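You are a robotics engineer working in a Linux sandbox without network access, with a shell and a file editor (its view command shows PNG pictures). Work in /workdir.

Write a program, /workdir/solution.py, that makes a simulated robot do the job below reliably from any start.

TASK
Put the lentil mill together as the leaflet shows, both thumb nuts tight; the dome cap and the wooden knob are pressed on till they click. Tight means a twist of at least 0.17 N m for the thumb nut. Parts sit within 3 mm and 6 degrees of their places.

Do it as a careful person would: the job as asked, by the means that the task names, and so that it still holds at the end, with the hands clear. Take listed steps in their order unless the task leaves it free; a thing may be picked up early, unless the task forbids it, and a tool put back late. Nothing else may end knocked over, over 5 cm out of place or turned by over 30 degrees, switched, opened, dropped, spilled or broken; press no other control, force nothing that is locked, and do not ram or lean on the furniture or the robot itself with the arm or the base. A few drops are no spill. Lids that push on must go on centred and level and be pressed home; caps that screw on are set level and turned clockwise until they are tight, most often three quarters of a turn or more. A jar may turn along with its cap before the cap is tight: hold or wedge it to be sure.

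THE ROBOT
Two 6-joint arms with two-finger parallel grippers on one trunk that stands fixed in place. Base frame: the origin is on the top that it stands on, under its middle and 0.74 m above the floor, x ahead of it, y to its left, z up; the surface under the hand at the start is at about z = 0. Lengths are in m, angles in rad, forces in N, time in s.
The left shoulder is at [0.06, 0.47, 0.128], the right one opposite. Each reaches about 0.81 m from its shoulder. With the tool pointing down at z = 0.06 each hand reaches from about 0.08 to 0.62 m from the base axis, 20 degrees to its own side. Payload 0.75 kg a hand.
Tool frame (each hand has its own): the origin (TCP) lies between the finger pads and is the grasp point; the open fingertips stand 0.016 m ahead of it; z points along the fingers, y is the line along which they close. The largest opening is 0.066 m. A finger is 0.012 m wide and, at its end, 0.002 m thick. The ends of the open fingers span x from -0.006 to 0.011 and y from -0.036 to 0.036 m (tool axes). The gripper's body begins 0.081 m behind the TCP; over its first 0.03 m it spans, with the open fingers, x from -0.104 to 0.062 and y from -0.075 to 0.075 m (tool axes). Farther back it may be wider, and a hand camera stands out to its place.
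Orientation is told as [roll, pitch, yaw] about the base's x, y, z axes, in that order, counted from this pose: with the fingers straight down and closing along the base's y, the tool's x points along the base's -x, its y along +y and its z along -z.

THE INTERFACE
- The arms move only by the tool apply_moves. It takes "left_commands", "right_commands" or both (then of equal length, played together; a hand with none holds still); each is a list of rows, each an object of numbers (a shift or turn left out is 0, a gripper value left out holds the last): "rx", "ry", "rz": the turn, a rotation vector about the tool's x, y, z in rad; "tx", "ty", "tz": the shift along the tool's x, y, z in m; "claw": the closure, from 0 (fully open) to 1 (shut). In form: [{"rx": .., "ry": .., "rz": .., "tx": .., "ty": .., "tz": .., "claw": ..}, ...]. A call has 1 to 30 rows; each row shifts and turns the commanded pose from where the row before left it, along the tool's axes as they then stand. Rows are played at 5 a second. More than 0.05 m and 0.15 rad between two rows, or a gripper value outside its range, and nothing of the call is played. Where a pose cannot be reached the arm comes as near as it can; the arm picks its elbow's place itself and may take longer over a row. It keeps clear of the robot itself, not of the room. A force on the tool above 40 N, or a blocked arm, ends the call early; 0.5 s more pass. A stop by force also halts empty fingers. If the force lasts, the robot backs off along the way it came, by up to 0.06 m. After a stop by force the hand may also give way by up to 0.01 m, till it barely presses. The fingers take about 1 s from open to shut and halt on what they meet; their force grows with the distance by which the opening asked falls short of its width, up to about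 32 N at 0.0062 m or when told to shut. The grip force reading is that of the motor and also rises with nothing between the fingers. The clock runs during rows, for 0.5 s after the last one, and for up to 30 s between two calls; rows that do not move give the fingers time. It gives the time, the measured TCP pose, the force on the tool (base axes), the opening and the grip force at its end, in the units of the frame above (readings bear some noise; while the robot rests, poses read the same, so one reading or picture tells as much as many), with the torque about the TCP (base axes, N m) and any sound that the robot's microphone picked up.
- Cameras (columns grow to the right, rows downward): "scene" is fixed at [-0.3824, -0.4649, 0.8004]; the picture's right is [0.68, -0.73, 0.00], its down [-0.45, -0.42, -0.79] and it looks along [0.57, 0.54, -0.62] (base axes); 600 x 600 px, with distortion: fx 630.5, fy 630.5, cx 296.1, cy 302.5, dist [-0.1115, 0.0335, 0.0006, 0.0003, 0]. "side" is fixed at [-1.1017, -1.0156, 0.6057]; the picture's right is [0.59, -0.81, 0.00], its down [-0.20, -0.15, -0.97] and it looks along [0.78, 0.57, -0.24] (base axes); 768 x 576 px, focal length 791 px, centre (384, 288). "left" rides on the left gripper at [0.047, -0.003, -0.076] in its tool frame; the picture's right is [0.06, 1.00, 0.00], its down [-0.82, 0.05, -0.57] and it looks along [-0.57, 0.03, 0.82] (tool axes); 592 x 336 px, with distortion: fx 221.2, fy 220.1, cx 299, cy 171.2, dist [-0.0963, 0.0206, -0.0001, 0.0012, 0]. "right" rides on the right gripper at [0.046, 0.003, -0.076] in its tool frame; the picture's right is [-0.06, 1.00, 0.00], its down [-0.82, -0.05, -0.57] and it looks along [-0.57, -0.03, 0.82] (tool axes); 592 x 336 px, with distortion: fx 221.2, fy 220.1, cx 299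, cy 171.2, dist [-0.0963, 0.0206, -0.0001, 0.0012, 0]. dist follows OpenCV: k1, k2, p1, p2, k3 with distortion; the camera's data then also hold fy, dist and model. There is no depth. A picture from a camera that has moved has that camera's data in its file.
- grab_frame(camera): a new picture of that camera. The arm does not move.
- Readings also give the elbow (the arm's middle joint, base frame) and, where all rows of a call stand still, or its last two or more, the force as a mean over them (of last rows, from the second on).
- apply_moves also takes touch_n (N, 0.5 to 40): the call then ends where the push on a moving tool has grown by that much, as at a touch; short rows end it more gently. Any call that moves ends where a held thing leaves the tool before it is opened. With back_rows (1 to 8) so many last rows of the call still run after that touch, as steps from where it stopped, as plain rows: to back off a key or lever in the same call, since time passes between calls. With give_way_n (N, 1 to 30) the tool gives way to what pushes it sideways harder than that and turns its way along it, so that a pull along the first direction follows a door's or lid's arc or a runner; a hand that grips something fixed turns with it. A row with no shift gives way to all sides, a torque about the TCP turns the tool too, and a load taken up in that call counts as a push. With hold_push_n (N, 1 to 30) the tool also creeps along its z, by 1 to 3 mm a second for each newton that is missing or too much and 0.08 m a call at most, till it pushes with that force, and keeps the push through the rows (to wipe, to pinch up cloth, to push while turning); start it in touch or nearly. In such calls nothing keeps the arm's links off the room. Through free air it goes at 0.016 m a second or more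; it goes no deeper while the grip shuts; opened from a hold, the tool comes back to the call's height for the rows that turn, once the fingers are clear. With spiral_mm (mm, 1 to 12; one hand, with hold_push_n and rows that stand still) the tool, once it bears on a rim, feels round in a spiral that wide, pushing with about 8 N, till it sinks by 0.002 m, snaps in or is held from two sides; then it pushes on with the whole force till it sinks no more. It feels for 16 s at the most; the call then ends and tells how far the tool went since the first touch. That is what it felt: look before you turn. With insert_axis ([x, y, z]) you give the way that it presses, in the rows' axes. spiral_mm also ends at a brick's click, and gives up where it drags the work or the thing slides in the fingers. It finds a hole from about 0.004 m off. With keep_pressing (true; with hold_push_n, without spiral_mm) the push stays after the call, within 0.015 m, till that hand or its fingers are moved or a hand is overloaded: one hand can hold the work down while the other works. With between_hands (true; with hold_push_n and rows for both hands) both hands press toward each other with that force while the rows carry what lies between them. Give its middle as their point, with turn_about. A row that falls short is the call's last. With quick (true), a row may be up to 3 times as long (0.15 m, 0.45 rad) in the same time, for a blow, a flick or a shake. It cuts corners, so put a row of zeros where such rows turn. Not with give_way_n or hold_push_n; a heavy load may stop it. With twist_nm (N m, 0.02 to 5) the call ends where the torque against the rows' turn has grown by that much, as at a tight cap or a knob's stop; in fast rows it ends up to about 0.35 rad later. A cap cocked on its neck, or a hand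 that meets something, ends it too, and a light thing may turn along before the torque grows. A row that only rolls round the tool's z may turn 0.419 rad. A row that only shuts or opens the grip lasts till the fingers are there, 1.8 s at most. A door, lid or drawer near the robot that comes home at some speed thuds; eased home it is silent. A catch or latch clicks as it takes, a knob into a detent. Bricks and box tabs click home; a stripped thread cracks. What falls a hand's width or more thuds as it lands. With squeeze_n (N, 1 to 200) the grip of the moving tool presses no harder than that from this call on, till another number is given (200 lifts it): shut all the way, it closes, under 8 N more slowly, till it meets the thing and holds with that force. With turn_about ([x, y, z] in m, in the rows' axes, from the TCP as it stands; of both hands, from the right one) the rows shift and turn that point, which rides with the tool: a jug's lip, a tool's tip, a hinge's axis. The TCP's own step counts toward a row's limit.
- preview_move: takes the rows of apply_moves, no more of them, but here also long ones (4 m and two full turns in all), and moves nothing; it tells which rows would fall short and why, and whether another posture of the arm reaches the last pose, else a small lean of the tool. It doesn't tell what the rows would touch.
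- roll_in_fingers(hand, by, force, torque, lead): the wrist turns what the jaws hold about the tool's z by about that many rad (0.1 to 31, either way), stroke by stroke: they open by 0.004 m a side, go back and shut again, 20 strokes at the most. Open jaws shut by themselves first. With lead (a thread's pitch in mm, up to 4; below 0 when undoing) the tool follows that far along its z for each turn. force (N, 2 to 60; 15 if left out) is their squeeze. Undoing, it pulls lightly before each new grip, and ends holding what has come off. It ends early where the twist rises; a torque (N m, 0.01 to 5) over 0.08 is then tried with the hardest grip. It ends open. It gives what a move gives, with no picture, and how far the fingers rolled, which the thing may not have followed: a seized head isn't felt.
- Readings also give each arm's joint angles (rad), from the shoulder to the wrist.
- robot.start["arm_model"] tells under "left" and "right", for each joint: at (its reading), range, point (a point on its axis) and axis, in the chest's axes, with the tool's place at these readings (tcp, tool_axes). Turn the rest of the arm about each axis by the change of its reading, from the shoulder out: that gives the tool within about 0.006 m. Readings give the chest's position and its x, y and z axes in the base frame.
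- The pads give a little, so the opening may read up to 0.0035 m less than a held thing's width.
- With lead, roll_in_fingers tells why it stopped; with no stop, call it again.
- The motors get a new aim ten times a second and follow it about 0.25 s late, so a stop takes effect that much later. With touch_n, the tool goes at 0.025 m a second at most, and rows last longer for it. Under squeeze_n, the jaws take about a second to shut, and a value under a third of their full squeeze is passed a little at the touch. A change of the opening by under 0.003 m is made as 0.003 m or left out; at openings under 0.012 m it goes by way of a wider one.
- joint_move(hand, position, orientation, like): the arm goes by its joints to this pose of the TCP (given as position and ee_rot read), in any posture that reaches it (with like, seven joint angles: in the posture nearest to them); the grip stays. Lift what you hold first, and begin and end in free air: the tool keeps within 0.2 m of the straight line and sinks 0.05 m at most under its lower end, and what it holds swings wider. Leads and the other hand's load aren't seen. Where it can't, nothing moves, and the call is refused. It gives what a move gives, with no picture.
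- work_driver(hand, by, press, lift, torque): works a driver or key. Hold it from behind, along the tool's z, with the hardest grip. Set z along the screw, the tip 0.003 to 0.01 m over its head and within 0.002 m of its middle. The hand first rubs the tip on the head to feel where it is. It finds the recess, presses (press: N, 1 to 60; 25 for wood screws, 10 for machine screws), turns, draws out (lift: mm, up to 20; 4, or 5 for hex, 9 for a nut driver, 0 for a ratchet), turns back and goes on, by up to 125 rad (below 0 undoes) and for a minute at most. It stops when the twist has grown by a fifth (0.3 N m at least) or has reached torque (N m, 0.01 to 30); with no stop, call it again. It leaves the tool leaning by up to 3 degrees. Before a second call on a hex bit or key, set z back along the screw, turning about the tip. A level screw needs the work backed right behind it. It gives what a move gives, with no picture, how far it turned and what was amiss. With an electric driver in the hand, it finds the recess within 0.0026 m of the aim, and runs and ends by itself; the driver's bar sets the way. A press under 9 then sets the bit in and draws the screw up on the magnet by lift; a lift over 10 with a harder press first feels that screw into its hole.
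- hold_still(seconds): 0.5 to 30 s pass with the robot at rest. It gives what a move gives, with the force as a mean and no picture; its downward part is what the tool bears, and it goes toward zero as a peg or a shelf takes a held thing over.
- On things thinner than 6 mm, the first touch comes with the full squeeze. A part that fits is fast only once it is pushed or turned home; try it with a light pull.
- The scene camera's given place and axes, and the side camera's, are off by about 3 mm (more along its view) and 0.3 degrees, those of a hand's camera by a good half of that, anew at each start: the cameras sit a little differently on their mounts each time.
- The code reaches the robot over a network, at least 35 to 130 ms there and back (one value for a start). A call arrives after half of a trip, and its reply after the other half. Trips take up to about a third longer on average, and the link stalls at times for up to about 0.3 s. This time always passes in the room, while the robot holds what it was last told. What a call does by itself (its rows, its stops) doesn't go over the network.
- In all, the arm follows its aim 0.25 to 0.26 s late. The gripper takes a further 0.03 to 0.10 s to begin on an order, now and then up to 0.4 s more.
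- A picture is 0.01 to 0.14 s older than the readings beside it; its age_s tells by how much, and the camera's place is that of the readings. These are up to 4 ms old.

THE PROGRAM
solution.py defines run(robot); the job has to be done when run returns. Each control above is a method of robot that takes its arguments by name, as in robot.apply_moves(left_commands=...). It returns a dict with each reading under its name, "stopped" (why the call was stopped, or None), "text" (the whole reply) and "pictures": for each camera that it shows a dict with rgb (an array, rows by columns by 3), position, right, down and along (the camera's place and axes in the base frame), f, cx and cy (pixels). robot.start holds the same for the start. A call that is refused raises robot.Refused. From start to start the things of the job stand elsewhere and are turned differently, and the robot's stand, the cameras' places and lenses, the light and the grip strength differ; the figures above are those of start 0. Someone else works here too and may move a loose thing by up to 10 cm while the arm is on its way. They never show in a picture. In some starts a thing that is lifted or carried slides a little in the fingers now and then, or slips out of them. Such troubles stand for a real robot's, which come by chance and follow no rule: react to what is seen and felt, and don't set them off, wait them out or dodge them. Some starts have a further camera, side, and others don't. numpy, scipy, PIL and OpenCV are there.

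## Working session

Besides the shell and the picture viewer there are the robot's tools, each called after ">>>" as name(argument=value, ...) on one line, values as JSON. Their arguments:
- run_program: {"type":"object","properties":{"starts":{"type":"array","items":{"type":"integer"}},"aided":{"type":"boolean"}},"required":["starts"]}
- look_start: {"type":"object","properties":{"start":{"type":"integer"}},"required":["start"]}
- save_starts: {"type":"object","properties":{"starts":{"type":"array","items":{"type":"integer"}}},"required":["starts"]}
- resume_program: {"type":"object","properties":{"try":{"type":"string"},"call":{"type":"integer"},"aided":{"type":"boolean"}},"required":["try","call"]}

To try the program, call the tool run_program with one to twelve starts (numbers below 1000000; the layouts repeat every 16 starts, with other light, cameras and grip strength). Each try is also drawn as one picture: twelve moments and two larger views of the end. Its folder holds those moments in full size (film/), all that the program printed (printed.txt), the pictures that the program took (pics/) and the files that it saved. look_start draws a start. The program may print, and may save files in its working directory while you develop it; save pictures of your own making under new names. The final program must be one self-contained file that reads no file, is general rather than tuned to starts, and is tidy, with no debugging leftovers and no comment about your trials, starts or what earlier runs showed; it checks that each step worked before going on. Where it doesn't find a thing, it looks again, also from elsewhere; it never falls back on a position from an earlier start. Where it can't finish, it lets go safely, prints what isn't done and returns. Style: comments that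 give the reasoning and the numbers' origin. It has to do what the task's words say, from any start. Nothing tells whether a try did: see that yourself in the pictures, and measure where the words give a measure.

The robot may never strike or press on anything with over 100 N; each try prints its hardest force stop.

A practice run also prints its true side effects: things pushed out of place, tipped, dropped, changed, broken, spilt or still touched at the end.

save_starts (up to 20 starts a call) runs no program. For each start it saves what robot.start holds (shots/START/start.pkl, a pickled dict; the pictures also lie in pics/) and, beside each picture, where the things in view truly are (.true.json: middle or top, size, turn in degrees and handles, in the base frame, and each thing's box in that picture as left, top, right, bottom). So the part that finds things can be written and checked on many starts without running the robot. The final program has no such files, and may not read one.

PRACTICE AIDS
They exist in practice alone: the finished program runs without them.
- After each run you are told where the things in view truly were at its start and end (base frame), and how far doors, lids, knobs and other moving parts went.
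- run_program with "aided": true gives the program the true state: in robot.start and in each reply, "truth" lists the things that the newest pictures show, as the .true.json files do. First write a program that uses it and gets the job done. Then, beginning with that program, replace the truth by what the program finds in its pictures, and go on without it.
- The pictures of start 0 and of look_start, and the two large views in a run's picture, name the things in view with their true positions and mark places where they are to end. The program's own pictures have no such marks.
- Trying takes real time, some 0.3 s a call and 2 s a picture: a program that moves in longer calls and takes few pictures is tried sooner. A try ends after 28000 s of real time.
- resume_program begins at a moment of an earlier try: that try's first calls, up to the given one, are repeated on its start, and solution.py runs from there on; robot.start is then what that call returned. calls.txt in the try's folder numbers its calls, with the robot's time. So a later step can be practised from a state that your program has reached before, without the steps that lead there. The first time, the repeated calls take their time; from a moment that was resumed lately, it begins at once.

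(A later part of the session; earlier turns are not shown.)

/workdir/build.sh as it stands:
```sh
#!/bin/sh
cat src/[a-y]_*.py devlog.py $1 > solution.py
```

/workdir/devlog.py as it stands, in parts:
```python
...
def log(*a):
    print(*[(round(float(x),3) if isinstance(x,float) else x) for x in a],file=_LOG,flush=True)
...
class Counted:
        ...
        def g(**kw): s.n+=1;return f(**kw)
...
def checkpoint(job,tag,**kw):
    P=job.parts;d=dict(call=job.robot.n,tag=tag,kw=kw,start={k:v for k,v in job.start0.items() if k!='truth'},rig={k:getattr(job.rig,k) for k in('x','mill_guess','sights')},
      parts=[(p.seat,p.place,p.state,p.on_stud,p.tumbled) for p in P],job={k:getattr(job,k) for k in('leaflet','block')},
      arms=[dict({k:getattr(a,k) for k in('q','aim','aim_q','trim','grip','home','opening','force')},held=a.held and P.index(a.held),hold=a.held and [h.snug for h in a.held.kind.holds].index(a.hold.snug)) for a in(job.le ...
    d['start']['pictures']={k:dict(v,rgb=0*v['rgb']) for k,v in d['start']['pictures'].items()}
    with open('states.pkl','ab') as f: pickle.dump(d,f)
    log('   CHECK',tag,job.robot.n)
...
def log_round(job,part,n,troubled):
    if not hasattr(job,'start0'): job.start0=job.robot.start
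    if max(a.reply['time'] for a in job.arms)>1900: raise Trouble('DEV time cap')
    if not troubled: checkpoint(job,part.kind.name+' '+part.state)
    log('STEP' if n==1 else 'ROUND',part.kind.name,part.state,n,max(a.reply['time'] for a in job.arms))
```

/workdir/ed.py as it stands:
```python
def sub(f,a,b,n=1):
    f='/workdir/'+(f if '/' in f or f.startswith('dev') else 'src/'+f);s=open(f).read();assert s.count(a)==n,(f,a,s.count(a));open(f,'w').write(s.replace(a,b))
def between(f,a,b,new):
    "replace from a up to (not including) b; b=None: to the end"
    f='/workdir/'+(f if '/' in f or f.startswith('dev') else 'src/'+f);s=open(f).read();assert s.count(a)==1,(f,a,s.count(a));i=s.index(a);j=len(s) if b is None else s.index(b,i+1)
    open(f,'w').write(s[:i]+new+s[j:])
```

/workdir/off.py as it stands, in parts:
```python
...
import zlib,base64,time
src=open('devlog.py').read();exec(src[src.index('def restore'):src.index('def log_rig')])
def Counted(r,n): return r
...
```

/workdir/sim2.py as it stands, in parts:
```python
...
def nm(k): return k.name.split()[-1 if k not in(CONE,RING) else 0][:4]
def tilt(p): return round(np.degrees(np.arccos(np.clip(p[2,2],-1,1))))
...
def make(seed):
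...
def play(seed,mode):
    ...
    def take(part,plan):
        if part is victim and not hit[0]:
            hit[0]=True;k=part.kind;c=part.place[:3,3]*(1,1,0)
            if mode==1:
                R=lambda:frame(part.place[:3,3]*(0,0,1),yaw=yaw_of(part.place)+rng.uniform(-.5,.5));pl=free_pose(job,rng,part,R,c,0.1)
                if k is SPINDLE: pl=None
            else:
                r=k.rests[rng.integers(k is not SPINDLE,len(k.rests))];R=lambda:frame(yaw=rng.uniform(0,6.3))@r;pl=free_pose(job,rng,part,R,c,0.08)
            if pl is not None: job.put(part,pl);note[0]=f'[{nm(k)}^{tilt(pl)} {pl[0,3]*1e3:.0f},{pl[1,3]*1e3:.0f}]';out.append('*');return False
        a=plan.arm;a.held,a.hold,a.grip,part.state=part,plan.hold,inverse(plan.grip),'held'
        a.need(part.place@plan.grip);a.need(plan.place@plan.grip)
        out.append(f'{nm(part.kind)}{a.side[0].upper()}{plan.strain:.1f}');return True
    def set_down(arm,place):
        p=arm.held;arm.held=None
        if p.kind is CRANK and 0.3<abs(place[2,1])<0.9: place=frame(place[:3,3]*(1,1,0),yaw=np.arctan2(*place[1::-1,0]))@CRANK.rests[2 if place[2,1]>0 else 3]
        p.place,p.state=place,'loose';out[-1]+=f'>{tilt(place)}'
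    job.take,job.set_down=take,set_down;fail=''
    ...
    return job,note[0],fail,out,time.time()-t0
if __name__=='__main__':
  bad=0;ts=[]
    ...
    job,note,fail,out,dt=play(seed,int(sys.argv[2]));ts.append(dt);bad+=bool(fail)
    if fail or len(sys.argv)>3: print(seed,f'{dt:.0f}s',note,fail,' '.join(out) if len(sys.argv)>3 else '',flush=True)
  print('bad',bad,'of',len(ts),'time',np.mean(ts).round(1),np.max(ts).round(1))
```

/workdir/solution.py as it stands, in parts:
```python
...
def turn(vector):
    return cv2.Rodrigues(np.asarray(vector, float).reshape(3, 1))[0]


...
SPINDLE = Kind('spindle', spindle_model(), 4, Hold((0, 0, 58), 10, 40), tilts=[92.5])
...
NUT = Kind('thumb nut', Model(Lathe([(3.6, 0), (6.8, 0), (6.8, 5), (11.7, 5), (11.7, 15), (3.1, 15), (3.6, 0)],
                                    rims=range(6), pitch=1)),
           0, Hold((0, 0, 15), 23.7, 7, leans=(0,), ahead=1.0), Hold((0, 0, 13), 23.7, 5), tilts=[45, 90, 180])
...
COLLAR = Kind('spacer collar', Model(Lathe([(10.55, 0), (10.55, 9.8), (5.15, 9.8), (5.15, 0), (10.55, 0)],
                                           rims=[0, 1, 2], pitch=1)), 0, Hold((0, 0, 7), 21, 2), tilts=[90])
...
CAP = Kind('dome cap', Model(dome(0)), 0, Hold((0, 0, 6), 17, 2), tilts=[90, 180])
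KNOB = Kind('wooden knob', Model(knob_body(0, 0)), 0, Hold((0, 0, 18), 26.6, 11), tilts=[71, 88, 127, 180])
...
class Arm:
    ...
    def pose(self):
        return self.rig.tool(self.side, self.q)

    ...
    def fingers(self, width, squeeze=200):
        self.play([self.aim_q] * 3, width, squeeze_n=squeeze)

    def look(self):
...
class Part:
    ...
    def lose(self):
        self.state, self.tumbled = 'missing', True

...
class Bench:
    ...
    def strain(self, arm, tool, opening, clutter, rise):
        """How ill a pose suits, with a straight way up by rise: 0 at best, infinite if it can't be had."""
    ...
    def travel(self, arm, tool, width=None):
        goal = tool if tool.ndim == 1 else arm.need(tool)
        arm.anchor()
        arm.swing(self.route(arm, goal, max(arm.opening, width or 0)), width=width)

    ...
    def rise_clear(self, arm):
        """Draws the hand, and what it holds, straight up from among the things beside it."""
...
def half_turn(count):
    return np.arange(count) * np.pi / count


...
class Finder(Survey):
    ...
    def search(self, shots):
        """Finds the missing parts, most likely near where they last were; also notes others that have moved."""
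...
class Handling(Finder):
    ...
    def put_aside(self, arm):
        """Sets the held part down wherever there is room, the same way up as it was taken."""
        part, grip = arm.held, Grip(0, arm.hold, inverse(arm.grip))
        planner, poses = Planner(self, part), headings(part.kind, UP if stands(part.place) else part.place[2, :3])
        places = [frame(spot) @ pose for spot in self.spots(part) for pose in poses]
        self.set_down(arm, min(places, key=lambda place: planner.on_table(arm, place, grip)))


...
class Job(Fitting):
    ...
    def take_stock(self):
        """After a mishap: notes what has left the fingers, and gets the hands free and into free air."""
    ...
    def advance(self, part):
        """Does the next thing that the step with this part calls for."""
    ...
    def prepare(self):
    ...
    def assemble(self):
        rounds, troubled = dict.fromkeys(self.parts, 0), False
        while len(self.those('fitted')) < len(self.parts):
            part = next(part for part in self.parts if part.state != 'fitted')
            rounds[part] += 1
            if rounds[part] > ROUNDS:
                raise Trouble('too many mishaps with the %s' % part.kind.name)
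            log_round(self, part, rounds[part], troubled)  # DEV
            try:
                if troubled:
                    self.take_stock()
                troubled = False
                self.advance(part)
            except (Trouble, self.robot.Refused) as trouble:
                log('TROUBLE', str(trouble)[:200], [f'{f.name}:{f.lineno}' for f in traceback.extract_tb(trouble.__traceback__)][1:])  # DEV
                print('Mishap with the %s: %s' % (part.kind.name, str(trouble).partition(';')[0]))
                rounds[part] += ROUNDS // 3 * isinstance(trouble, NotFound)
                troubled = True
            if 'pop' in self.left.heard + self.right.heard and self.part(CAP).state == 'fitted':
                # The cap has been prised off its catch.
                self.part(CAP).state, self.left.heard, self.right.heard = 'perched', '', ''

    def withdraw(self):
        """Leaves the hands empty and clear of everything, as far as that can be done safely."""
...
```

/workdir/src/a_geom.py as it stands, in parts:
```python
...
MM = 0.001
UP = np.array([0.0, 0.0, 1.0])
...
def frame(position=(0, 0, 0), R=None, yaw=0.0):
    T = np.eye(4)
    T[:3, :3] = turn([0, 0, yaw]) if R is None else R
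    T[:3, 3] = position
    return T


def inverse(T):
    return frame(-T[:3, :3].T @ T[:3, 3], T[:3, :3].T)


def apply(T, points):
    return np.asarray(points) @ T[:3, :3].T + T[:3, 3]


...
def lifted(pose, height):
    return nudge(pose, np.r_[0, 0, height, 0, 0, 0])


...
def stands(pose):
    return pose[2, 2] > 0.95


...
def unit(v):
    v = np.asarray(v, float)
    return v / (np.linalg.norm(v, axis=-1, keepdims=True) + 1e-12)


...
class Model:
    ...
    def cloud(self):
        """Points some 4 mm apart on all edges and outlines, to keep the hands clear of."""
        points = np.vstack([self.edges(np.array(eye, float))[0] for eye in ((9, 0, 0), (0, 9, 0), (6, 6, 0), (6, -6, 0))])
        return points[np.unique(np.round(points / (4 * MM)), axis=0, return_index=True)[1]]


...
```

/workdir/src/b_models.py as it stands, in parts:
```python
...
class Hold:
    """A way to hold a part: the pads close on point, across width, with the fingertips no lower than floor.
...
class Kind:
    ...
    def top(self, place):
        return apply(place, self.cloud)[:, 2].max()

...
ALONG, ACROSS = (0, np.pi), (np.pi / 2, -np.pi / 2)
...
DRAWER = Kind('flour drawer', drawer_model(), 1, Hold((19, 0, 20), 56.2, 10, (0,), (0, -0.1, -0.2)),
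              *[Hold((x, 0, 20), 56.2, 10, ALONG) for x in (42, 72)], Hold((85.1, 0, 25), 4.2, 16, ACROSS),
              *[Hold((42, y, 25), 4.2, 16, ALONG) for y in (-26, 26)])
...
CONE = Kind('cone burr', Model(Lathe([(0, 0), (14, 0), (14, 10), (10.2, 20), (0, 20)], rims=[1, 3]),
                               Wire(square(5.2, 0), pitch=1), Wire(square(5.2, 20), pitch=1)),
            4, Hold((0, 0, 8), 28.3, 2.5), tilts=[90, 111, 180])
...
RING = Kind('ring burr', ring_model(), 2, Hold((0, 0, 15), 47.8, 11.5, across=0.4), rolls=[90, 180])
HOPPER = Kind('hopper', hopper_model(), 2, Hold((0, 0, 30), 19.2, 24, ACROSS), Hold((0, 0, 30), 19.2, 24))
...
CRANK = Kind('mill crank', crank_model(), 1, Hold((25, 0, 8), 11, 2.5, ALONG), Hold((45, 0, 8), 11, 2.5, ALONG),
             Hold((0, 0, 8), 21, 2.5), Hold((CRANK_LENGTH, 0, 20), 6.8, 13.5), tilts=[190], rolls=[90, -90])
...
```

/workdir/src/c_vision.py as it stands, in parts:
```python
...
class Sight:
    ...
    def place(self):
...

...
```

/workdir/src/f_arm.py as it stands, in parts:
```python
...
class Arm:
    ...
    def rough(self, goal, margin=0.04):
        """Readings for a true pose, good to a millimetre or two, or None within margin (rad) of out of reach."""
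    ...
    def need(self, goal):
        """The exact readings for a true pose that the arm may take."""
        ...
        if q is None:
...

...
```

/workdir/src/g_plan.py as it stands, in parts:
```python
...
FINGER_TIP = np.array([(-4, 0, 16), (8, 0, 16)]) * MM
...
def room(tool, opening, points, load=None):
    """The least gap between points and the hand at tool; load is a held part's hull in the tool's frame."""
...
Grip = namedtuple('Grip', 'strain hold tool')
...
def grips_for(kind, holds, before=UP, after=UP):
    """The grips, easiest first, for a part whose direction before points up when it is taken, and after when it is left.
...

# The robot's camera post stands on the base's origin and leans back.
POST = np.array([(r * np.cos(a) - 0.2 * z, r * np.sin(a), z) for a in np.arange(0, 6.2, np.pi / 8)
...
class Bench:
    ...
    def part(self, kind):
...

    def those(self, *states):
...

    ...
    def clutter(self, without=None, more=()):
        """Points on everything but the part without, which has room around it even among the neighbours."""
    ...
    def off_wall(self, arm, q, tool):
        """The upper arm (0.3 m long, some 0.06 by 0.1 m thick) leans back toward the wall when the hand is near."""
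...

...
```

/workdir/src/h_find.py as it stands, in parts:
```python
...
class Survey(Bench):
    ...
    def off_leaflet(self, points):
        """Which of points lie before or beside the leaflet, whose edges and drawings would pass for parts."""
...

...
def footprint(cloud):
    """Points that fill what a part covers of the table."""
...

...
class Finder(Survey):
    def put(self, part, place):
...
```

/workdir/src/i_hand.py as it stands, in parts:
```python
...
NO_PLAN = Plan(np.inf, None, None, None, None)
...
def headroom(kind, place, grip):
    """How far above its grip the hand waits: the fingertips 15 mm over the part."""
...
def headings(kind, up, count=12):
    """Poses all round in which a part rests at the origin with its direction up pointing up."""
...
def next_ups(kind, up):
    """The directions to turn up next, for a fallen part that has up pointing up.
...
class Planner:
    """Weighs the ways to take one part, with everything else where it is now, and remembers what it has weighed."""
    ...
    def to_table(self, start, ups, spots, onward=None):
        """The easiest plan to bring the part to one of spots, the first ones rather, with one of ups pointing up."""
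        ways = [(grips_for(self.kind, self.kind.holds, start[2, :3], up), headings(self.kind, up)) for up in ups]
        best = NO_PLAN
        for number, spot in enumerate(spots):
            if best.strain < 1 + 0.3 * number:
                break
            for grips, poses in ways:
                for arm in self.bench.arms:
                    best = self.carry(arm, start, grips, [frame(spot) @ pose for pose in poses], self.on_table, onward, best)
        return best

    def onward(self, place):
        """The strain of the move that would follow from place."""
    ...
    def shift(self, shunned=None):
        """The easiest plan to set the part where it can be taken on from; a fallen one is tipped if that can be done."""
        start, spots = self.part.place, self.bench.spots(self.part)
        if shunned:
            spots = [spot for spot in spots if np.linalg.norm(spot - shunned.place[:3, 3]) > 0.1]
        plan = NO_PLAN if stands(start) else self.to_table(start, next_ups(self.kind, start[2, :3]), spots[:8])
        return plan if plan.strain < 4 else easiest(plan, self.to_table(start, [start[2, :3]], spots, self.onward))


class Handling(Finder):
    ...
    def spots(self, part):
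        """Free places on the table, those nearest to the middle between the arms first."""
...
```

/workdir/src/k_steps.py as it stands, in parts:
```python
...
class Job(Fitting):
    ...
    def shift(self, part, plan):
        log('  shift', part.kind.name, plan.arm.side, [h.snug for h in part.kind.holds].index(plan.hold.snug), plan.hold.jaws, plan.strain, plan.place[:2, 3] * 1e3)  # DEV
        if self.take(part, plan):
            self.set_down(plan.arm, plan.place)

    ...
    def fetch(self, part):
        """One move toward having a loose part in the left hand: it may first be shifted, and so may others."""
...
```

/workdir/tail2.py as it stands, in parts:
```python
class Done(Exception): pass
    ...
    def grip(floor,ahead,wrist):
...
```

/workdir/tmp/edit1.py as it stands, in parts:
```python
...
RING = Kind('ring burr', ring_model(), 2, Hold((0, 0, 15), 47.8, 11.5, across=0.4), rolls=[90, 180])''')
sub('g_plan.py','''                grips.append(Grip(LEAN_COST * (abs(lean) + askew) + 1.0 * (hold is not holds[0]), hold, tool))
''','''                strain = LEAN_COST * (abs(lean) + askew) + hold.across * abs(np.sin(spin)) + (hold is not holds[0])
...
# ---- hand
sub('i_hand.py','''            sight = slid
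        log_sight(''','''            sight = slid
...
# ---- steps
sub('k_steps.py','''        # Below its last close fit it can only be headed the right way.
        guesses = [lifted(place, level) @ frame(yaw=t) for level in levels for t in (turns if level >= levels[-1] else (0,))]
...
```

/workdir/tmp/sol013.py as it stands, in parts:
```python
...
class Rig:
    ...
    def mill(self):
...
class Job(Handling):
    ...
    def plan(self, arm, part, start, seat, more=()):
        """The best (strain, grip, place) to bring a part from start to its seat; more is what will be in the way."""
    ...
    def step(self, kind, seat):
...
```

```bash
cd /workdir && export PYTHONPATH=/workdir:$PYTHONPATH OPENBLAS_NUM_THREADS=1; cat > sim3.py <<'E'
# planner coverage for a part dropped near the mill at its own step. args: seeds [v]
from sim2 import *
def settle(k,place,rng):
    t=tilt(place)
    if t<2: return place
    if k is CRANK:
        if 0.3<abs(place[2,1])<0.9: return frame(place[:3,3]*(1,1,0),yaw=np.arctan2(*place[1::-1,0]))@CRANK.rests[2 if place[2,1]>0 else 3]
        return place
    r=min(k.rests,key=lambda r:abs(tilt(r)-t))
    if k is CONE and tilt(r)==90: r=k.rests[2]
    z=place[:3,2];z0=r[:3,2];y=np.arctan2(z[1],z[0])-np.arctan2(z0[1],z0[0]) if abs(r[2,2])<0.99 else 0
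    return frame(apply(place,k.cloud.mean(0))*(1,1,0),yaw=y)@r
def play3(seed):
    job,rng=make(seed);t0=time.time();ps=[p for p in job.those('loose') if p.kind not in(DRAWER,HOPPER)];v=ps[rng.integers(len(ps))];k=v.kind
    for p in job.parts[:job.parts.index(v)]: p.state,p.place='fitted',job.rig.mill@p.seat
    r=k.rests[rng.integers(len(k.rests))];cl=job.clutter(v);cl=cl[cl[:,2]<k.top(r)+0.002];tree=cKDTree(cl[:,:2]);m=job.rig.mill[:3,3]
    inside=lambda P:((np.abs(P-m[:2])<(0.062,0.098)).all(1)).any()
    for _ in range(2000):
        pl=frame(m*(1,1,0)+(rng.uniform(-.17,.14),rng.uniform(-.22,.2),0),yaw=rng.uniform(0,6.3))@r;fp=footprint(apply(pl,k.cloud))
        if tree.query(fp)[0].min()>0.003 and not inside(fp) and job.off_leaflet(apply(pl,k.cloud)).all() and (rng.uniform()<0.15 or np.abs(np.abs(fp-m[:2])-(0.062,0.098)).max(1).min()<0.2): break
    job.put(v,pl);v.tumbled=True;note=f'[{nm(k)}^{tilt(pl)} {(pl[0,3]-m[0])*1e3:.0f},{(pl[1,3]-m[1])*1e3:.0f} my{m[1]}]';out=[]
    def take(part,plan):
        a=plan.arm;a.held,a.hold,a.grip,part.state=part,plan.hold,inverse(plan.grip),'held'
        a.need(part.place@plan.grip);a.need(plan.place@plan.grip)
        out.append(f'{nm(part.kind)}{a.side[0].upper()}{plan.strain:.1f}');return True
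    def set_down(arm,place):
        p=arm.held;arm.held=None;p.place,p.state=settle(p.kind,place,rng),'loose';out[-1]+=f'>{tilt(place)}'
    job.take,job.set_down=take,set_down;fail=''
    for n in range(8):
        if v.state!='loose': break
        try: job.fetch(v)
        except Trouble as e: fail+=f' FAIL {e} ({v.place[0,3]*1e3:.0f},{v.place[1,3]*1e3:.0f})^{tilt(v.place)}';break
    else: fail+=' LOOP'
    return job,v,note,fail,out,time.time()-t0
if __name__=='__main__':
  bad=0;ts=[]
  for seed in eval(sys.argv[1]):
    job,v,note,fail,out,dt=play3(seed);ts.append(dt);bad+=bool(fail)
    if fail or len(sys.argv)>2: print(seed,f'{dt:.0f}s',note,fail,' '.join(out),flush=True)
  print('bad',bad,'of',len(ts),'time',np.mean(ts).round(1),np.max(ts).round(1))
E
(timeout 550 python3 sim3.py "range(0,60)" > tmp/o1.txt 2>&1 &) ; timeout 550 python3 sim3.py "range(60,120)" > tmp/o2.txt 2>&1; sleep 15; cat tmp/o1.txt tmp/o2.txt
```

```text
3 0s [nut^45 -80,59 my0.07]  FAIL no grip suits the thumb nut (265,129)^45 
93 31s [ring^180 137,24 my0.07]  LOOP ringL0.7>180 ringL0.3>180 ringL0.3>180 ringL0.3>180 ringL0.3>180 ringL0.3>180 ringL0.3>180 ringL0.3>180
95 0s [knob^71 86,0 my0.07]  FAIL no grip suits the wooden knob (431,70)^71 
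bad 2 of 60 time 1.9 31.0
```

```bash
cd /workdir && export PYTHONPATH=/workdir:$PYTHONPATH OPENBLAS_NUM_THREADS=1; sleep 20; cat tmp/o1.txt; pgrep -f sim3; (timeout 500 python3 sim3.py "range(120,300)" > tmp/o1.txt 2>&1 &) ; timeout 500 python3 sim3.py "range(300,480)" > tmp/o2.txt 2>&1; sleep 15; cat tmp/o1.txt tmp/o2.txt
```

```text
3 0s [nut^45 -80,59 my0.07]  FAIL no grip suits the thumb nut (265,129)^45 
42 0s [cap^90 84,-41 my0.07]  FAIL no grip suits the dome cap (429,29)^90 
bad 2 of 60 time 2.6 21.6
131 0s [spin^92 -100,-118 my0.07]  FAIL no grip suits the spindle (245,-48)^92 
149 1s [cap^180 59,-175 my0.07]  FAIL no grip suits the dome cap (404,-105)^180 
159 0s [knob^88 89,-45 my0.07]  FAIL no grip suits the wooden knob (434,25)^88 
196 0s [nut^90 41,113 my0.07]  FAIL no grip suits the thumb nut (386,183)^90 
243 1s [cone^111 -94,-45 my0.07]  FAIL no grip suits the cone burr (251,25)^111 cranL0.9>0
267 0s [cap^90 36,-165 my0.07]  FAIL no grip suits the dome cap (381,-95)^90 
292 0s [nut^90 92,-73 my0.07]  FAIL no grip suits the thumb nut (437,-3)^90 
295 0s [knob^88 135,-61 my0.07]  FAIL no grip suits the wooden knob (480,9)^88 
bad 8 of 180 time 2.2 22.9
322 31s [ring^180 -135,-98 my0.07]  LOOP ringL0.3>180 ringL0.3>180 ringL0.3>180 ringL0.3>180 ringL0.3>180 ringL0.3>180 ringL0.3>180 ringL0.3>180
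330 0s [knob^88 -16,129 my0.07]  FAIL no grip suits the wooden knob (329,199)^88 
348 0s [coll^90 -80,51 my0.07]  FAIL no grip suits the spacer collar (265,121)^90 
349 0s [coll^90 67,112 my0.07]  FAIL no grip suits the spacer collar (412,182)^90 
358 1s [nut^90 88,-85 my0.07]  FAIL no grip suits the thumb nut (433,-15)^90 knobL2.6>0
367 0s [spin^92 -98,51 my0.07]  FAIL no grip suits the spindle (247,121)^92 
375 0s [ring^90 -72,133 my0.07]  FAIL no grip suits the ring burr (273,203)^90 
449 0s [ring^90 99,-29 my0.07]  FAIL no grip suits the ring burr (444,41)^90 
bad 8 of 180 time 2.7 30.6
```

```bash
cd /workdir && export PYTHONPATH=/workdir:$PYTHONPATH OPENBLAS_NUM_THREADS=1; cat > tmp/e.py <<'E'
from ed import *
sub('g_plan.py','''# The robot's camera post''','''def endwise_grips(kind, up):
    """Grips across the two ends of a part on its side: one that has rolled against something may offer no others."""
    along = unit(UP - up * up[2])
    level = frame(R=np.array([np.cross(along, up), along, up]).T)
    cloud = kind.cloud @ level[:3, :3] / MM
    size = np.ptp(cloud, axis=0)
    if abs(up[2]) > 0.9 or size[1] > 40:
        return []
    holds = Hold(cloud.min(0) + size / 2, size[1], cloud[:, 2].min() + 2, ALONG),
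    grips = [Grip(grip.strain + 1.5, grip.hold, level @ grip.tool) for grip in grips_for(kind, holds)]
    holds[0].point = holds[0].snug.point = apply(level, holds[0].point)
    return grips


# The robot's camera post''')
sub('i_hand.py','''        ways = [(grips_for(self.kind, self.kind.holds, start[2, :3], up), headings(self.kind, up)) for up in ups]
''','''        ways = [(grips_for(self.kind, self.kind.holds, start[2, :3], up), headings(self.kind, up)) for up in ups]
        if np.allclose(ups[0], start[2, :3]):
            ways.append((endwise_grips(self.kind, ups[0]), ways[0][1]))
''')
sub('i_hand.py','''        plan = NO_PLAN if stands(start) else self.to_table(start, next_ups(self.kind, start[2, :3]), spots[:8])
''','''        nearest = sorted(spots, key=lambda spot: np.linalg.norm(spot - start[:3, 3]))[:1]
        plan = NO_PLAN if stands(start) else self.to_table(start, next_ups(self.kind, start[2, :3]), spots[:8] + nearest)
''')
sub('k_steps.py','[h.snug for h in part.kind.holds].index(plan.hold.snug), plan.hold.jaws','plan.hold.point * 1e3, plan.hold.width, plan.hold.jaws')
sub('devlog.py','hold=a.held and [h.snug for h in a.held.kind.holds].index(a.hold.snug)','hold=0')
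E
python3 tmp/e.py; (timeout 500 python3 sim3.py "[3,42,93,95,131,149,159,196,243,267]" v > tmp/o1.txt 2>&1 &) ; timeout 500 python3 sim3.py "[292,295,322,330,348,349,358,367,375,449]" v > tmp/o2.txt 2>&1; sleep 15; cat tmp/o1.txt tmp/o2.txt
```

```text
3 1s [nut^45 -80,59 my0.07]  nutL2.6>45 nutL0.0>0 nutL0.1
42 0s [cap^90 84,-41 my0.07]  FAIL no grip suits the dome cap (429,29)^90 
93 29s [ring^180 137,24 my0.07]  LOOP ringL0.7>180 ringL0.3>180 ringL0.3>180 ringL0.3>180 ringL0.3>180 ringL0.3>180 ringL0.3>180 ringL0.3>180
95 1s [knob^71 86,0 my0.07]  knobL3.7>71 knobL0.1>0 knobL0.6
131 0s [spin^92 -100,-118 my0.07]  FAIL no grip suits the spindle (245,-48)^92 
149 1s [cap^180 59,-175 my0.07]  FAIL no grip suits the dome cap (404,-105)^180 
159 0s [knob^88 89,-45 my0.07]  FAIL no grip suits the wooden knob (434,25)^88 
196 3s [nut^90 41,113 my0.07]  nutL3.0>90 nutL0.3>0 nutL1.8>0 nutL0.1
243 4s [cone^111 -94,-45 my0.07]  coneL3.1>111 coneR0.9>21 coneL2.0
267 1s [cap^90 36,-165 my0.07]  capR3.9>90 capR0.9>0 capL0.1
bad 5 of 10 time 4.1 29.4
292 0s [nut^90 92,-73 my0.07]  FAIL no grip suits the thumb nut (437,-3)^90 
295 2s [knob^88 135,-61 my0.07]  knobL4.5>88 knobR0.2>0 knobL0.7
322 29s [ring^180 -135,-98 my0.07]  LOOP ringL0.3>180 ringL0.3>180 ringL0.3>180 ringL0.3>180 ringL0.3>180 ringL0.3>180 ringL0.3>180 ringL0.3>180
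330 1s [knob^88 -16,129 my0.07]  knobL4.5>88 knobR0.2>0 knobL0.7
348 3s [coll^90 -80,51 my0.07]  collL2.7>90 collR0.2>0 collL0.1
349 1s [coll^90 67,112 my0.07]  collL2.2>90 collR0.3>0 collL0.5
358 2s [nut^90 88,-85 my0.07]  nutR5.4>90 nutR0.2>0 nutL0.7
367 0s [spin^92 -98,51 my0.07]  FAIL no grip suits the spindle (247,121)^92 
375 3s [ring^90 -72,133 my0.07]  ringL3.4>90 ringR1.5>0 ringL0.1
449 4s [ring^90 99,-29 my0.07]  ringL6.6>90 ringL1.5>0 ringL0.7
bad 3 of 10 time 4.5 28.5
```

```bash
cd /workdir && export PYTHONPATH=/workdir:$PYTHONPATH OPENBLAS_NUM_THREADS=1; cat > tmp/t.py <<'E'
from sim3 import *
from collections import Counter
def why(job,arm,tool,opening,clutter,rise):
    q,above=arm.rough(tool),arm.rough(lifted(tool,rise))
    if q is None or above is None: return 'reach'
    if min(job.off_wall(arm,q,tool),job.off_wall(arm,above,tool))<0: return 'wall'
    c=clutter[clutter[:,2]>apply(tool,FINGER_TIP)[:,2].min()-1.2*MM]
    return 'gap %.0f'%(1e3*min(room(lifted(tool,rise*s),opening,c) for s in(0,.5,1)))
job,v,*_=play3(322);print(v.place.round(3));pl=Planner(job,v);s=v.place;sp=job.spots(v);print((np.array(sp)[:,:2]*1e3).tolist())
print(pl.onward(s),pl.to_table(s,next_ups(RING,s[2,:3]),[s[:3,3]*(1,1,0)])[:2], pl.to_table(s,next_ups(RING,s[2,:3]),sp[:8])[:2])
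p=pl.shift();print(p.strain,p.place.round(3),pl.onward(p.place))
for seed in(42,149,159,292):
    job,v,*_=play3(seed);pl=Planner(job,v);s=v.place;k=v.kind;G=grips_for(k,k.holds,s[2,:3],s[2,:3])+endwise_grips(k,s[2,:3])
    print(seed,s[:3,2].round(2))
    for arm in job.arms: print('  ',Counter(why(job,arm,s@g.tool,g.hold.jaws,np.vstack([pl.clutter,apply(s,k.cloud)]),headroom(k,s,g.tool)) for g in G).most_common(9))
E
python3 tmp/t.py
```

```text
[[ 1.    0.    0.    0.2 ]
 [ 0.   -1.   -0.    0.02]
 [ 0.    0.   -1.    0.02]
 [ 0.    0.    0.    1.  ]]
[[200.0, 20.000000000000018], [180.00000000000003, 60.0], [200.0, -19.99999999999999], [160.0, 20.000000000000018], [180.00000000000003, 100.0], [220.00000000000003, 60.0], [140.0, 60.0], [160.0, -19.99999999999999], [140.0, 100.0], [200.0, 140.0], [200.0, -60.0], [240.00000000000003, 20.000000000000018], [220.00000000000003, 100.0], [160.0, -60.0], [160.0, 140.0], [240.00000000000003, -19.99999999999999], [200.0, 180.0], [180.00000000000003, -99.99999999999999], [160.0, 180.0], [240.00000000000003, -60.0], [140.0, -99.99999999999999], [240.00000000000003, 140.0], [220.00000000000003, 220.00000000000003], [180.00000000000003, 220.00000000000003], [140.0, 220.00000000000003]]
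4.387108991273452 (np.float64(4.387108991273452), <lib2.Arm object at 0x7fd3dd3382d0>) (np.float64(4.372797324644768), <lib2.Arm object at 0x7fd3dd3382d0>)
0.2876537644140401 [[-0.    -1.     0.     0.2  ]
 [-1.     0.     0.003  0.02 ]
 [-0.003  0.    -1.     0.02 ]
 [ 0.     0.     0.     1.   ]] 0.2243312860615461
42 [0.14 0.99 0.  ]
   [('reach', 32), ('gap -13', 10), ('gap -15', 10), ('gap -16', 8), ('gap -27', 8), ('gap -18', 4), ('gap -12', 2), ('gap -9', 2), ('gap -2', 2)]
   [('reach', 66), ('gap -11', 4), ('gap -17', 4), ('gap -16', 2), ('gap -26', 2), ('gap -30', 2), ('gap -32', 2), ('gap -31', 2), ('gap -9', 1)]
149 [ 0.  0. -1.]
   [('reach', 482), ('gap -4', 6), ('gap -9', 4), ('gap -5', 4), ('gap -10', 4), ('gap -12', 2), ('gap -0', 2), ('gap -19', 2), ('gap -16', 2)]
   [('gap -4', 146), ('gap -3', 87), ('reach', 62), ('gap -5', 51), ('gap 1', 37), ('gap -2', 35), ('gap -1', 28), ('gap 0', 22), ('gap -0', 21)]
159 [-0.06  1.    0.03]
   [('reach', 32), ('gap -16', 14), ('gap -27', 6), ('gap -18', 5), ('gap -13', 4), ('gap -11', 4), ('gap -14', 3), ('gap -17', 3), ('gap -6', 2)]
   [('reach', 64), ('gap -16', 4), ('gap -10', 2), ('gap -12', 2), ('gap -15', 2), ('gap -27', 2), ('gap -23', 2), ('gap -28', 2), ('gap -33', 2)]
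292 [-0.41 -0.91  0.  ]
   [('reach', 62), ('gap -10', 5), ('gap -13', 4), ('gap -28', 4), ('gap -9', 2), ('gap -8', 2), ('gap -23', 2), ('gap -3', 2), ('gap -15', 2)]
   [('reach', 48), ('gap -10', 9), ('gap -9', 5), ('gap -12', 4), ('gap -28', 4), ('gap -7', 3), ('gap -11', 3), ('gap -8', 2), ('gap -13', 2)]
```

```bash
cd /workdir && export PYTHONPATH=/workdir:$PYTHONPATH OPENBLAS_NUM_THREADS=1; cat > tail_drop.py <<'E'
def truth_of(job,arm,part,near):
    shot=arm.look();c=[x for x in shot.truth or [] if x['name']==part.kind.name]
    if not c: return None
    t=min(c,key=lambda x:np.linalg.norm(np.array(x['centre'])-near));return [round(v*1e3) for v in t['centre']],t['tilt']
def drive(job,part,done,limit):
    troubled=False
    for n in range(1,limit):
        if not troubled and done(): return n
        log_round(job,part,n,troubled)
        try:
            if troubled: job.take_stock()
            troubled=False
            if not done(): job.advance(part)
        except (Trouble,job.robot.Refused) as t:
            log('TROUBLE',str(t)[:200],[f'{f.name}:{f.lineno}' for f in traceback.extract_tb(t.__traceback__)][1:]);troubled=True
            if isinstance(t,NotFound): return 0
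    return 0
def run(robot):
    rng=np.random.default_rng(int(robot.start['pictures']['scene']['rgb'].sum())+SALT)
    job=Job(Counted(robot));job.prepare();job.search(job.first_shots);job.first_shots=()
    job.hemmed_in=lambda p:False;job.in_lane=lambda p:False
    kinds=[TESTED[i] for i in rng.permutation(len(TESTED))][:COUNT]
    for kind in kinds:
      part=job.part(kind)
      try:
        for _ in range(4):
            if job.those('missing'): job.search(())
            ups=[turn((0,0,t))[0] for t in 2*half_turn(4)]
            if kind is CRANK: ups=[ups[0],ups[2]] if rng.uniform()<0.3 else [ups[1],ups[3]]
            plan=Planner(job,part).to_table(part.place,ups,job.spots(part)[:8])
            if plan is NO_PLAN: plan=Planner(job,part).shift()
            try:
                if plan is not NO_PLAN and job.take(part,plan): break
            except Trouble as t: log('setup',t);job.take_stock()
        arm=plan.arm
        if not arm or arm.held is not part: log('RESULT',kind.name,'no setup');continue
        tool=lifted(plan.place,rng.uniform(0.04,0.08))@plan.grip
        sign=np.sign(tool[2,0]) or 1
        for extra in(rng.uniform(0,0.45),0.0):
            t2=tool@frame(R=turn((0,sign*extra,0)))
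            if job.strain(arm,t2,0.06,job.clutter(),0.0)<3: break
        job.travel(arm,t2);arm.fingers(min(0.066,plan.hold.width+0.025));arm.fingers(min(0.066,plan.hold.width+0.025))
        part.place=arm.pose@arm.grip;arm.held=None;part.lose();log('TEST',kind.name,part.place[:3,3]*1e3);t0=arm.reply['time']
        job.rise_clear(arm)
        n=drive(job,part,lambda:part.state=='held',16)
        log('RESULT',kind.name,'rounds',n,'time',max(a.reply['time'] for a in job.arms)-t0,n and truth_of(job,job.left,part,job.left.pose[:3,3]))
        if n: job.put_aside(job.left);part.tumbled=False;part.state='loose'
        else: job.take_stock();job.parts.remove(part) if kind is not SPINDLE else setattr(part,'state','gone')
      except (Trouble,robot.Refused) as t:
        log('RESULT',kind.name,'ERROR',str(t)[:100])
        if 'cap' in str(t) and 'DEV' in str(t): break
        job.take_stock()
    job.withdraw()
TESTED=[SPINDLE,CONE,RING,NUT,COLLAR,CRANK,CAP,KNOB];COUNT=5;SALT=0
E
sed -i 's/>1900:/>2400:/' devlog.py; ./build.sh tail_drop.py; python3 -c "import ast;ast.parse(open('solution.py').read())"
```

```text
(no output)
```

>>> run_program(starts=[41,42,43,44], aided=true)

```text
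start 41: the program ran to its end; ended at 2083 s after 872 calls; force stops 0; side effects: none; picture: runs/029_start41/film.png
truly, at the start (base frame, m): flour drawer middle [0.202, 0.224, 0.019], turned 104.0 degrees; spindle middle [0.404, -0.074, 0.059], turned -89.0 degrees; cone burr middle [0.23, 0.103, 0.01], turned 110.0 degrees; ring burr middle [0.304, -0.121, 0.01], turned 14.0 degrees; hopper middle [0.302, 0.425, 0.018], turned 176.0 degrees; spacer collar middle [0.401, -0.219, 0.005], turned -65.0 degrees; mill crank middle [0.403, -0.141, 0.013], turned -23.0 degrees; thumb nut middle [0.379, 0.242, 0.008], turned 34.0 degrees; thumb nut middle [0.207, 0.021, 0.008], turned 124.0 degrees; dome cap middle [0.233, -0.243, 0.007], turned 128.0 degrees; wooden knob middle [0.221, -0.062, 0.015], turned 76.0 degrees; spindle block middle [0.404, -0.074, 0.009], turned -89.0 degrees; mill leaflet middle [0.568, -0.019, 0.133], turned -92.0 degrees; red tape gun middle [0.364, -0.365, 0.029], turned 0.0 degrees
truly, at the end (base frame, m): flour drawer middle [0.202, 0.224, 0.019], turned 104.0 degrees; spindle middle [0.318, 0.22, 0.054], turned 120.0 degrees; cone burr middle [0.23, 0.103, 0.01], turned 110.0 degrees; ring burr middle [0.304, -0.121, 0.01], turned 14.0 degrees; hopper middle [0.302, 0.425, 0.018], turned 176.0 degrees; spacer collar middle [0.197, 0.141, 0.005], turned -161.0 degrees; mill crank middle [0.124, -0.023, 0.01], turned 164.0 degrees; thumb nut middle [0.397, 0.24, 0.008], turned 4.0 degrees; thumb nut middle [0.231, -0.063, 0.008], turned 94.0 degrees; dome cap middle [0.233, -0.243, 0.007], turned 128.0 degrees; wooden knob middle [0.226, -0.163, 0.012], turned -132.0 degrees; wheat box middle [0.382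, -0.491, 0.02], turned -92.0 degrees; red tape gun middle [0.364, -0.365, 0.029], turned 0.0 degrees; mung bean box middle [0.308, -0.491, 0.02], turned -88.0 degrees; cress seed box middle [0.456, -0.491, 0.02], turned -94.0 degrees; brown carton left wall middle [0.35, -0.645, 0.011], turned to 2.0 degrees (shut 90.0, open 0.0)
truly, parts that move: brown carton left wall turns from 90 (shut) to 0 (open) degrees: 2 at the start, 2 to 2 on the way, 2 at the end; brown carton left bottom flap turns from 90 (shut) to 0 (open) degrees: 0 at the start, 0 to 0 on the way, 0 at the end; brown carton front bottom flap turns from 90 (shut) to 0 (open) degrees: 0 at the start, 0 to 0 on the way, 0 at the end; brown carton left top flap turns from 90 (shut) to 0 (open) degrees: 0 at the start, 0 to 0 on the way, 0 at the end

start 42: the program ran to its end; ended at 1948 s after 811 calls; force stops 0; side effects: none; picture: runs/029_start42/film.png
truly, at the start (base frame, m): flour drawer middle [0.168, 0.179, 0.019], turned -7.0 degrees; spindle middle [0.386, -0.072, 0.059], turned -89.0 degrees; cone burr middle [0.389, -0.145, 0.01], turned -136.0 degrees; ring burr middle [0.132, -0.056, 0.01], turned 162.0 degrees; hopper middle [0.327, 0.391, 0.018], turned -39.0 degrees; spacer collar middle [0.376, 0.25, 0.005], turned -157.0 degrees; mill crank middle [0.189, -0.161, 0.013], turned 137.0 degrees; thumb nut middle [0.272, -0.114, 0.008], turned -144.0 degrees; thumb nut middle [0.261, 0.036, 0.008], turned 21.0 degrees; dome cap middle [0.219, 0.045, 0.007], turned 161.0 degrees; wooden knob middle [0.27, -0.025, 0.015], turned 165.0 degrees; spindle block middle [0.386, -0.072, 0.009], turned -89.0 degrees; mill leaflet middle [0.616, 0.153,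 0.133], turned -90.0 degrees; red tape gun middle [0.364, -0.365, 0.029], turned 0.0 degrees
truly, at the end (base frame, m): flour drawer middle [0.168, 0.179, 0.019], turned -7.0 degrees; spindle middle [0.367, -0.123, 0.054], turned 30.0 degrees; cone burr middle [0.29, 0.239, 0.01], turned -61.0 degrees; ring burr middle [0.448, 0.257, 0.01], turned -120.0 degrees; hopper middle [0.327, 0.391, 0.018], turned -39.0 degrees; spacer collar middle [0.376, 0.25, 0.005], turned -157.0 degrees; mill crank middle [0.181, 0.005, 0.01], turned -67.0 degrees; thumb nut middle [0.272, -0.114, 0.008], turned -144.0 degrees; thumb nut middle [0.25, 0.179, 0.008], turned -151.0 degrees; dome cap middle [0.222, 0.047, 0.007], turned 159.0 degrees; wooden knob middle [0.272, -0.022, 0.015], turned 162.0 degrees; wheat box middle [0.382, -0.491, 0.02], turned -92.0 degrees; mung bean box middle [0.308, -0.491, 0.02], turned -88.0 degrees; red tape gun middle [0.364, -0.365, 0.029], turned 0.0 degrees; cress seed box middle [0.456, -0.491, 0.02], turned -94.0 degrees; brown carton left wall middle [0.35, -0.645, 0.011], turned to 2.0 degrees (shut 90.0, open 0.0)
truly, parts that move: brown carton left wall turns from 90 (shut) to 0 (open) degrees: 2 at the start, 2 to 2 on the way, 2 at the end; brown carton left top flap turns from 90 (shut) to 0 (open) degrees: 0 at the start, 0 to 0 on the way, 0 at the end; brown carton left bottom flap turns from 90 (shut) to 0 (open) degrees: 0 at the start, 0 to 0 on the way, 0 at the end; brown carton front bottom flap turns from 90 (shut) to 0 (open) degrees: 0 at the start, 0 to 0 on the way, 0 at the end

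start 43: the program ran to its end; ended at 1511 s after 771 calls; force stops 1, the hardest at 45 N; side effects: none; picture: runs/029_start43/film.png
truly, at the start (base frame, m): flour drawer middle [0.411, 0.22, 0.019], turned -30.0 degrees; spindle middle [0.349, -0.132, 0.059], turned -79.0 degrees; cone burr middle [0.199, -0.013, 0.01], turned -105.0 degrees; ring burr middle [0.167, -0.123, 0.01], turned 51.0 degrees; hopper middle [0.401, 0.39, 0.018], turned 121.0 degrees; spacer collar middle [0.251, 0.03, 0.005], turned 78.0 degrees; mill crank middle [0.276, -0.261, 0.013], turned 7.0 degrees; thumb nut middle [0.269, -0.086, 0.008], turned -122.0 degrees; thumb nut middle [0.227, 0.151, 0.008], turned 166.0 degrees; dome cap middle [0.396, -0.242, 0.007], turned 4.0 degrees; wooden knob middle [0.419, -0.173, 0.015], turned 150.0 degrees; spindle block middle [0.349, -0.132, 0.009], turned -79.0 degrees; mill leaflet middle [0.585, 0.06, 0.133], turned -92.0 degrees; red tape gun middle [0.364, -0.365, 0.029], turned 0.0 degrees
truly, at the end (base frame, m): flour drawer middle [0.411, 0.22, 0.019], turned -30.0 degrees; spindle middle [0.305, -0.201, 0.007], turned -108.0 degrees; cone burr middle [0.24, 0.219, 0.01], turned 61.0 degrees; ring burr middle [0.167, -0.123, 0.01], turned 51.0 degrees; hopper middle [0.401, 0.39, 0.018], turned 121.0 degrees; spacer collar middle [0.251, 0.03, 0.005], turned 78.0 degrees; mill crank middle [0.276, -0.261, 0.013], turned 7.0 degrees; thumb nut middle [0.197, -0.01, 0.011], turned 41.0 degrees; thumb nut middle [0.179, 0.261, 0.008], turned 104.0 degrees; dome cap middle [0.178, 0.199, 0.007], turned -37.0 degrees; wooden knob middle [0.169, -0.01, 0.015], turned 128.0 degrees; wheat box middle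 [0.382, -0.491, 0.02], turned -92.0 degrees; mung bean box middle [0.308, -0.491, 0.02], turned -88.0 degrees; red tape gun middle [0.364, -0.365, 0.029], turned 0.0 degrees; cress seed box middle [0.456, -0.491, 0.02], turned -94.0 degrees; red pepper tin middle [0.232, -0.491, 0.02], turned -90.0 degrees
truly, parts that move: brown carton left wall turns from 90 (shut) to 0 (open) degrees: 2 at the start, 2 to 2 on the way, 2 at the end; brown carton left bottom flap turns from 90 (shut) to 0 (open) degrees: 0 at the start, 0 to 0 on the way, 0 at the end; brown carton front bottom flap turns from 90 (shut) to 0 (open) degrees: 0 at the start, 0 to 0 on the way, 0 at the end

start 44: the program ran to its end; ended at 1208 s after 542 calls; force stops 0; side effects: none; picture: runs/029_start44/film.png
truly, at the start (base frame, m): flour drawer middle [0.154, 0.159, 0.019], turned -102.0 degrees; spindle middle [0.367, -0.077, 0.059], turned -89.0 degrees; cone burr middle [0.462, -0.251, 0.01], turned -24.0 degrees; ring burr middle [0.352, -0.155, 0.01], turned 4.0 degrees; hopper middle [0.237, 0.38, 0.018], turned 124.0 degrees; spacer collar middle [0.45, -0.159, 0.005], turned 113.0 degrees; mill crank middle [0.262, -0.094, 0.013], turned -52.0 degrees; thumb nut middle [0.235, 0.02, 0.008], turned -88.0 degrees; thumb nut middle [0.471, 0.38, 0.008], turned 80.0 degrees; dome cap middle [0.095, 0.003, 0.007], turned -28.0 degrees; wooden knob middle [0.082, -0.143, 0.015], turned 160.0 degrees; spindle block middle [0.367, -0.077, 0.009], turned -89.0 degrees; mill leaflet middle [0.594, 0.085, 0.133], turned -94.0 degrees; red tape gun middle [0.364, -0.365, 0.029], turned 0.0 degrees
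truly, at the end (base frame, m): flour drawer middle [0.154, 0.159, 0.019], turned -102.0 degrees; spindle middle [0.175, -0.023, 0.007], turned 24.0 degrees; cone burr middle [0.462, -0.251, 0.01], turned -24.0 degrees; ring burr middle [0.188, -0.095, 0.011], turned -154.0 degrees; hopper middle [0.237, 0.38, 0.018], turned 124.0 degrees; spacer collar middle [0.215, 0.285, 0.005], turned -80.0 degrees; mill crank middle [0.375, 0.301, 0.013], turned -30.0 degrees; thumb nut middle [0.213, 0.224, 0.008], turned -151.0 degrees; thumb nut middle [0.171, -0.061, 0.008], turned 45.0 degrees; dome cap middle [0.095, 0.003, 0.007], turned -28.0 degrees; wooden knob middle [0.082, -0.143, 0.015], turned 160.0 degrees; wheat box middle [0.382, -0.491, 0.02], turned -92.0 degrees; red tape gun middle [0.364, -0.365, 0.029], turned 0.0 degrees; mung bean box middle [0.308, -0.491, 0.02], turned -88.0 degrees; cress seed box middle [0.456, -0.491, 0.02], turned -94.0 degrees; red pepper tin middle [0.232, -0.491, 0.02], turned -90.0 degrees
truly, parts that move: brown carton left wall turns from 90 (shut) to 0 (open) degrees: 2 at the start, 2 to 2 on the way, 2 at the end
```

```bash
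cd /workdir; cat > dt.py <<'E'
import sys,re,glob
for f in sorted(glob.glob(sys.argv[1]+'/dev.txt')):
    print('==',f.split('/')[1]);buf=[];kind=None
    for l in open(f):
        l=l.rstrip()
        if l.startswith('TEST'): kind=l[5:l.index('[')].strip();buf=[];short=kind.split()[0 if kind in('cone burr','ring burr') else -1]
        elif l.startswith('RESULT'): print(l[7:110]);print('     ',' '.join(buf)[:int(sys.argv[2]) if len(sys.argv)>2 else 600]);buf=[];kind=None
        elif kind:
            if l.startswith('found'): buf+=['F%s:'%l.split()[1]+','.join(re.findall(short+r'(\(\S+)',l))]
            elif l.startswith('TROUBLE'): buf+=['!'+l[8:45].split('[')[0].strip()+'!']
            elif l.startswith('  shift'): buf+=['S'+('' if kind in l else '-'+l.split()[2])+re.search('left|right',l).group()[0].upper()]
            elif 'DROPPED' in l: buf+=['DROP']
            elif re.search(r'#\d+ loose',l) and 'T[' in l and not(buf and buf[-1][0]=='T'): buf+=['T'+l.split()[-1]]
E
python3 dt.py 'runs/029*'
```

```text
== 029_start41
wooden knob rounds 0 time 315.1 0
      F3:(190,-98)0.76/1.8^180 !the crank is not made out! !the crank is not made out! !the crank is not made out! !the crank is not made out! !the crank is not made out! !the crank is not made out! !the crank is not made out! !the crank is not made out! !the crank is not made out! !the crank is not made out! !the crank is not made out! !the crank is not made out! !the crank is not made out!
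mill crank rounds 0 time 1162.3 0
      F5:(219,-112)0.50/2.3^110 SL T114 F3:(174,-12)0.49/2.0^90 SR T90 !the fingers did not close on the mill! F3:(172,-15)0.49/1.9^90 SR T90 !the fingers did not close on the mill! F26:(171,-18)0.51/3.7^90 SR T90 !the fingers did not close on the mill! F25:(435,33)0.41/0.4^88 SL T90 !the mill crank is not where it was! !the mill crank is not to be found!
spacer collar rounds 3 time 61.1 ([219, -61, 31], 1)
      F4:(222,-61)0.77/1.9 T0
thumb nut rounds 3 time 61.6 ([378, 242, 37], 0)
      F4:(381,242)0.70/0.4,(232,-63)0.69/1.9^180 T0
spindle rounds 5 time 144.1 ([139, -40, 79], 0)
      F4:(159,24)0.52/1.8^92 SR T93 F3:(141,-40)0.66/1.7 T0
== 029_start42
thumb nut rounds 3 time 63.7 ([248, -60, 34], 1)
      F5:(244,-58)0.79/2.3,(266,-113)0.75/3.6 T0
cone burr rounds 5 time 145.7 ([205, -57, 34], 0)
      F6:(201,-15)0.52/2.5^109 SR T110 F4:(202,-58)0.71/2.0 T0
spindle rounds 7 time 228.6 ([467, -122, 73], 1)
      F9:(201,39)0.45/3.0^95 SR T93 F3:(497,-100)0.45/2.0^94 SR T93 F3:(462,-118)0.52/2.0 T0
ring burr rounds 14 time 267.4 ([236, -30, 34], 1)
      F3:(174,11)0.51/2.1^180 SR T180 F4:(170,-21)0.48/1.9^180 SR T180 F5:(170,-21)0.51/2.1^180 SR T180 !stopped in row 5 (right hand): the he! DROP F3:(232,-33)0.58/1.9 T0
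mill crank rounds 0 time 893.3 0
      F7:(142,24)0.45/2.4^90 SR T90 !the fingers did not close on the mill! F20:(287,147)0.43/0.7^101 SL T90 !the fingers did not close on the mill! F17:(147,27)0.45/1.9^90 SR T90 !the fingers did not close on the mill! !the mill crank is not to be found!
== 029_start43
dome cap rounds 13 time 356.2 ([139, -36, 33], 1)
      F3:(237,-46)0.64/1.9^84 SR T90 F5:(216,-57)0.60/2.9^89 SR T90 F5:(139,-34)0.46/2.3^92 SR T0 SR T0 SR T0 F5:(136,1)0.61/2.1^94 SR T90 F5:(140,-40)0.51/2.2 T0
wooden knob rounds 0 time 342.3 0
      F5:(165,-11)0.60/2.4^180 !the crank is not made out! !the crank is not made out! !the crank is not made out! !the crank is not made out! !the crank is not made out! !the crank is not made out! !the crank is not made out! !the crank is not made out! !the crank is not made out! !the crank is not made out! !the crank is not made out! !the crank is not made out! !the crank is not made out!
spindle ERROR stopped in row 19 (right hand): the held thing left the tool; the commanded pose is now t
      
cone burr rounds 11 time 360.4 ([238, -38, 34], 1)
      F8:(137,90)0.63/2.6^109 SL T110 !a pose is out of reach! F5:(146,272)0.50/1.9^111 SL T110 SL T110 F5:(159,-44)0.72/2.6 SR T0 !stopped in row 1 (right hand): the fo! SR T0 F5:(241,-39)0.70/2.1 T0
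thumb nut rounds 3 time 66.4 ([226, 153, 36], 1)
      F5:(228,152)0.77/1.5,(203,-18)0.56/2.1^90 T0
== 029_start44
spacer collar rounds 3 time 44.8 ([127, 68, 35], 1)
      F4:(133,63)0.76/2.1 T0
spindle rounds 0 time 289.3 0
      !the spindle is not to be found!
ring burr rounds 0 time 262.6 0
      F3:(228,-100)0.40/1.8^180 SR T180 !the ring burr is not where it was! !the ring burr is not to be found!
thumb nut rounds 3 time 50.2 ([234, 22, 35], 0)
      F3:(242,17)0.67/1.1,(180,-64)0.59/1.9 T0
mill crank rounds 5 time 159.7 ([249, -113, 27], 2)
      F8:(278,-107)0.41/3.3^97 SR T90 F4:(257,-88)0.48/2.4 T0
```

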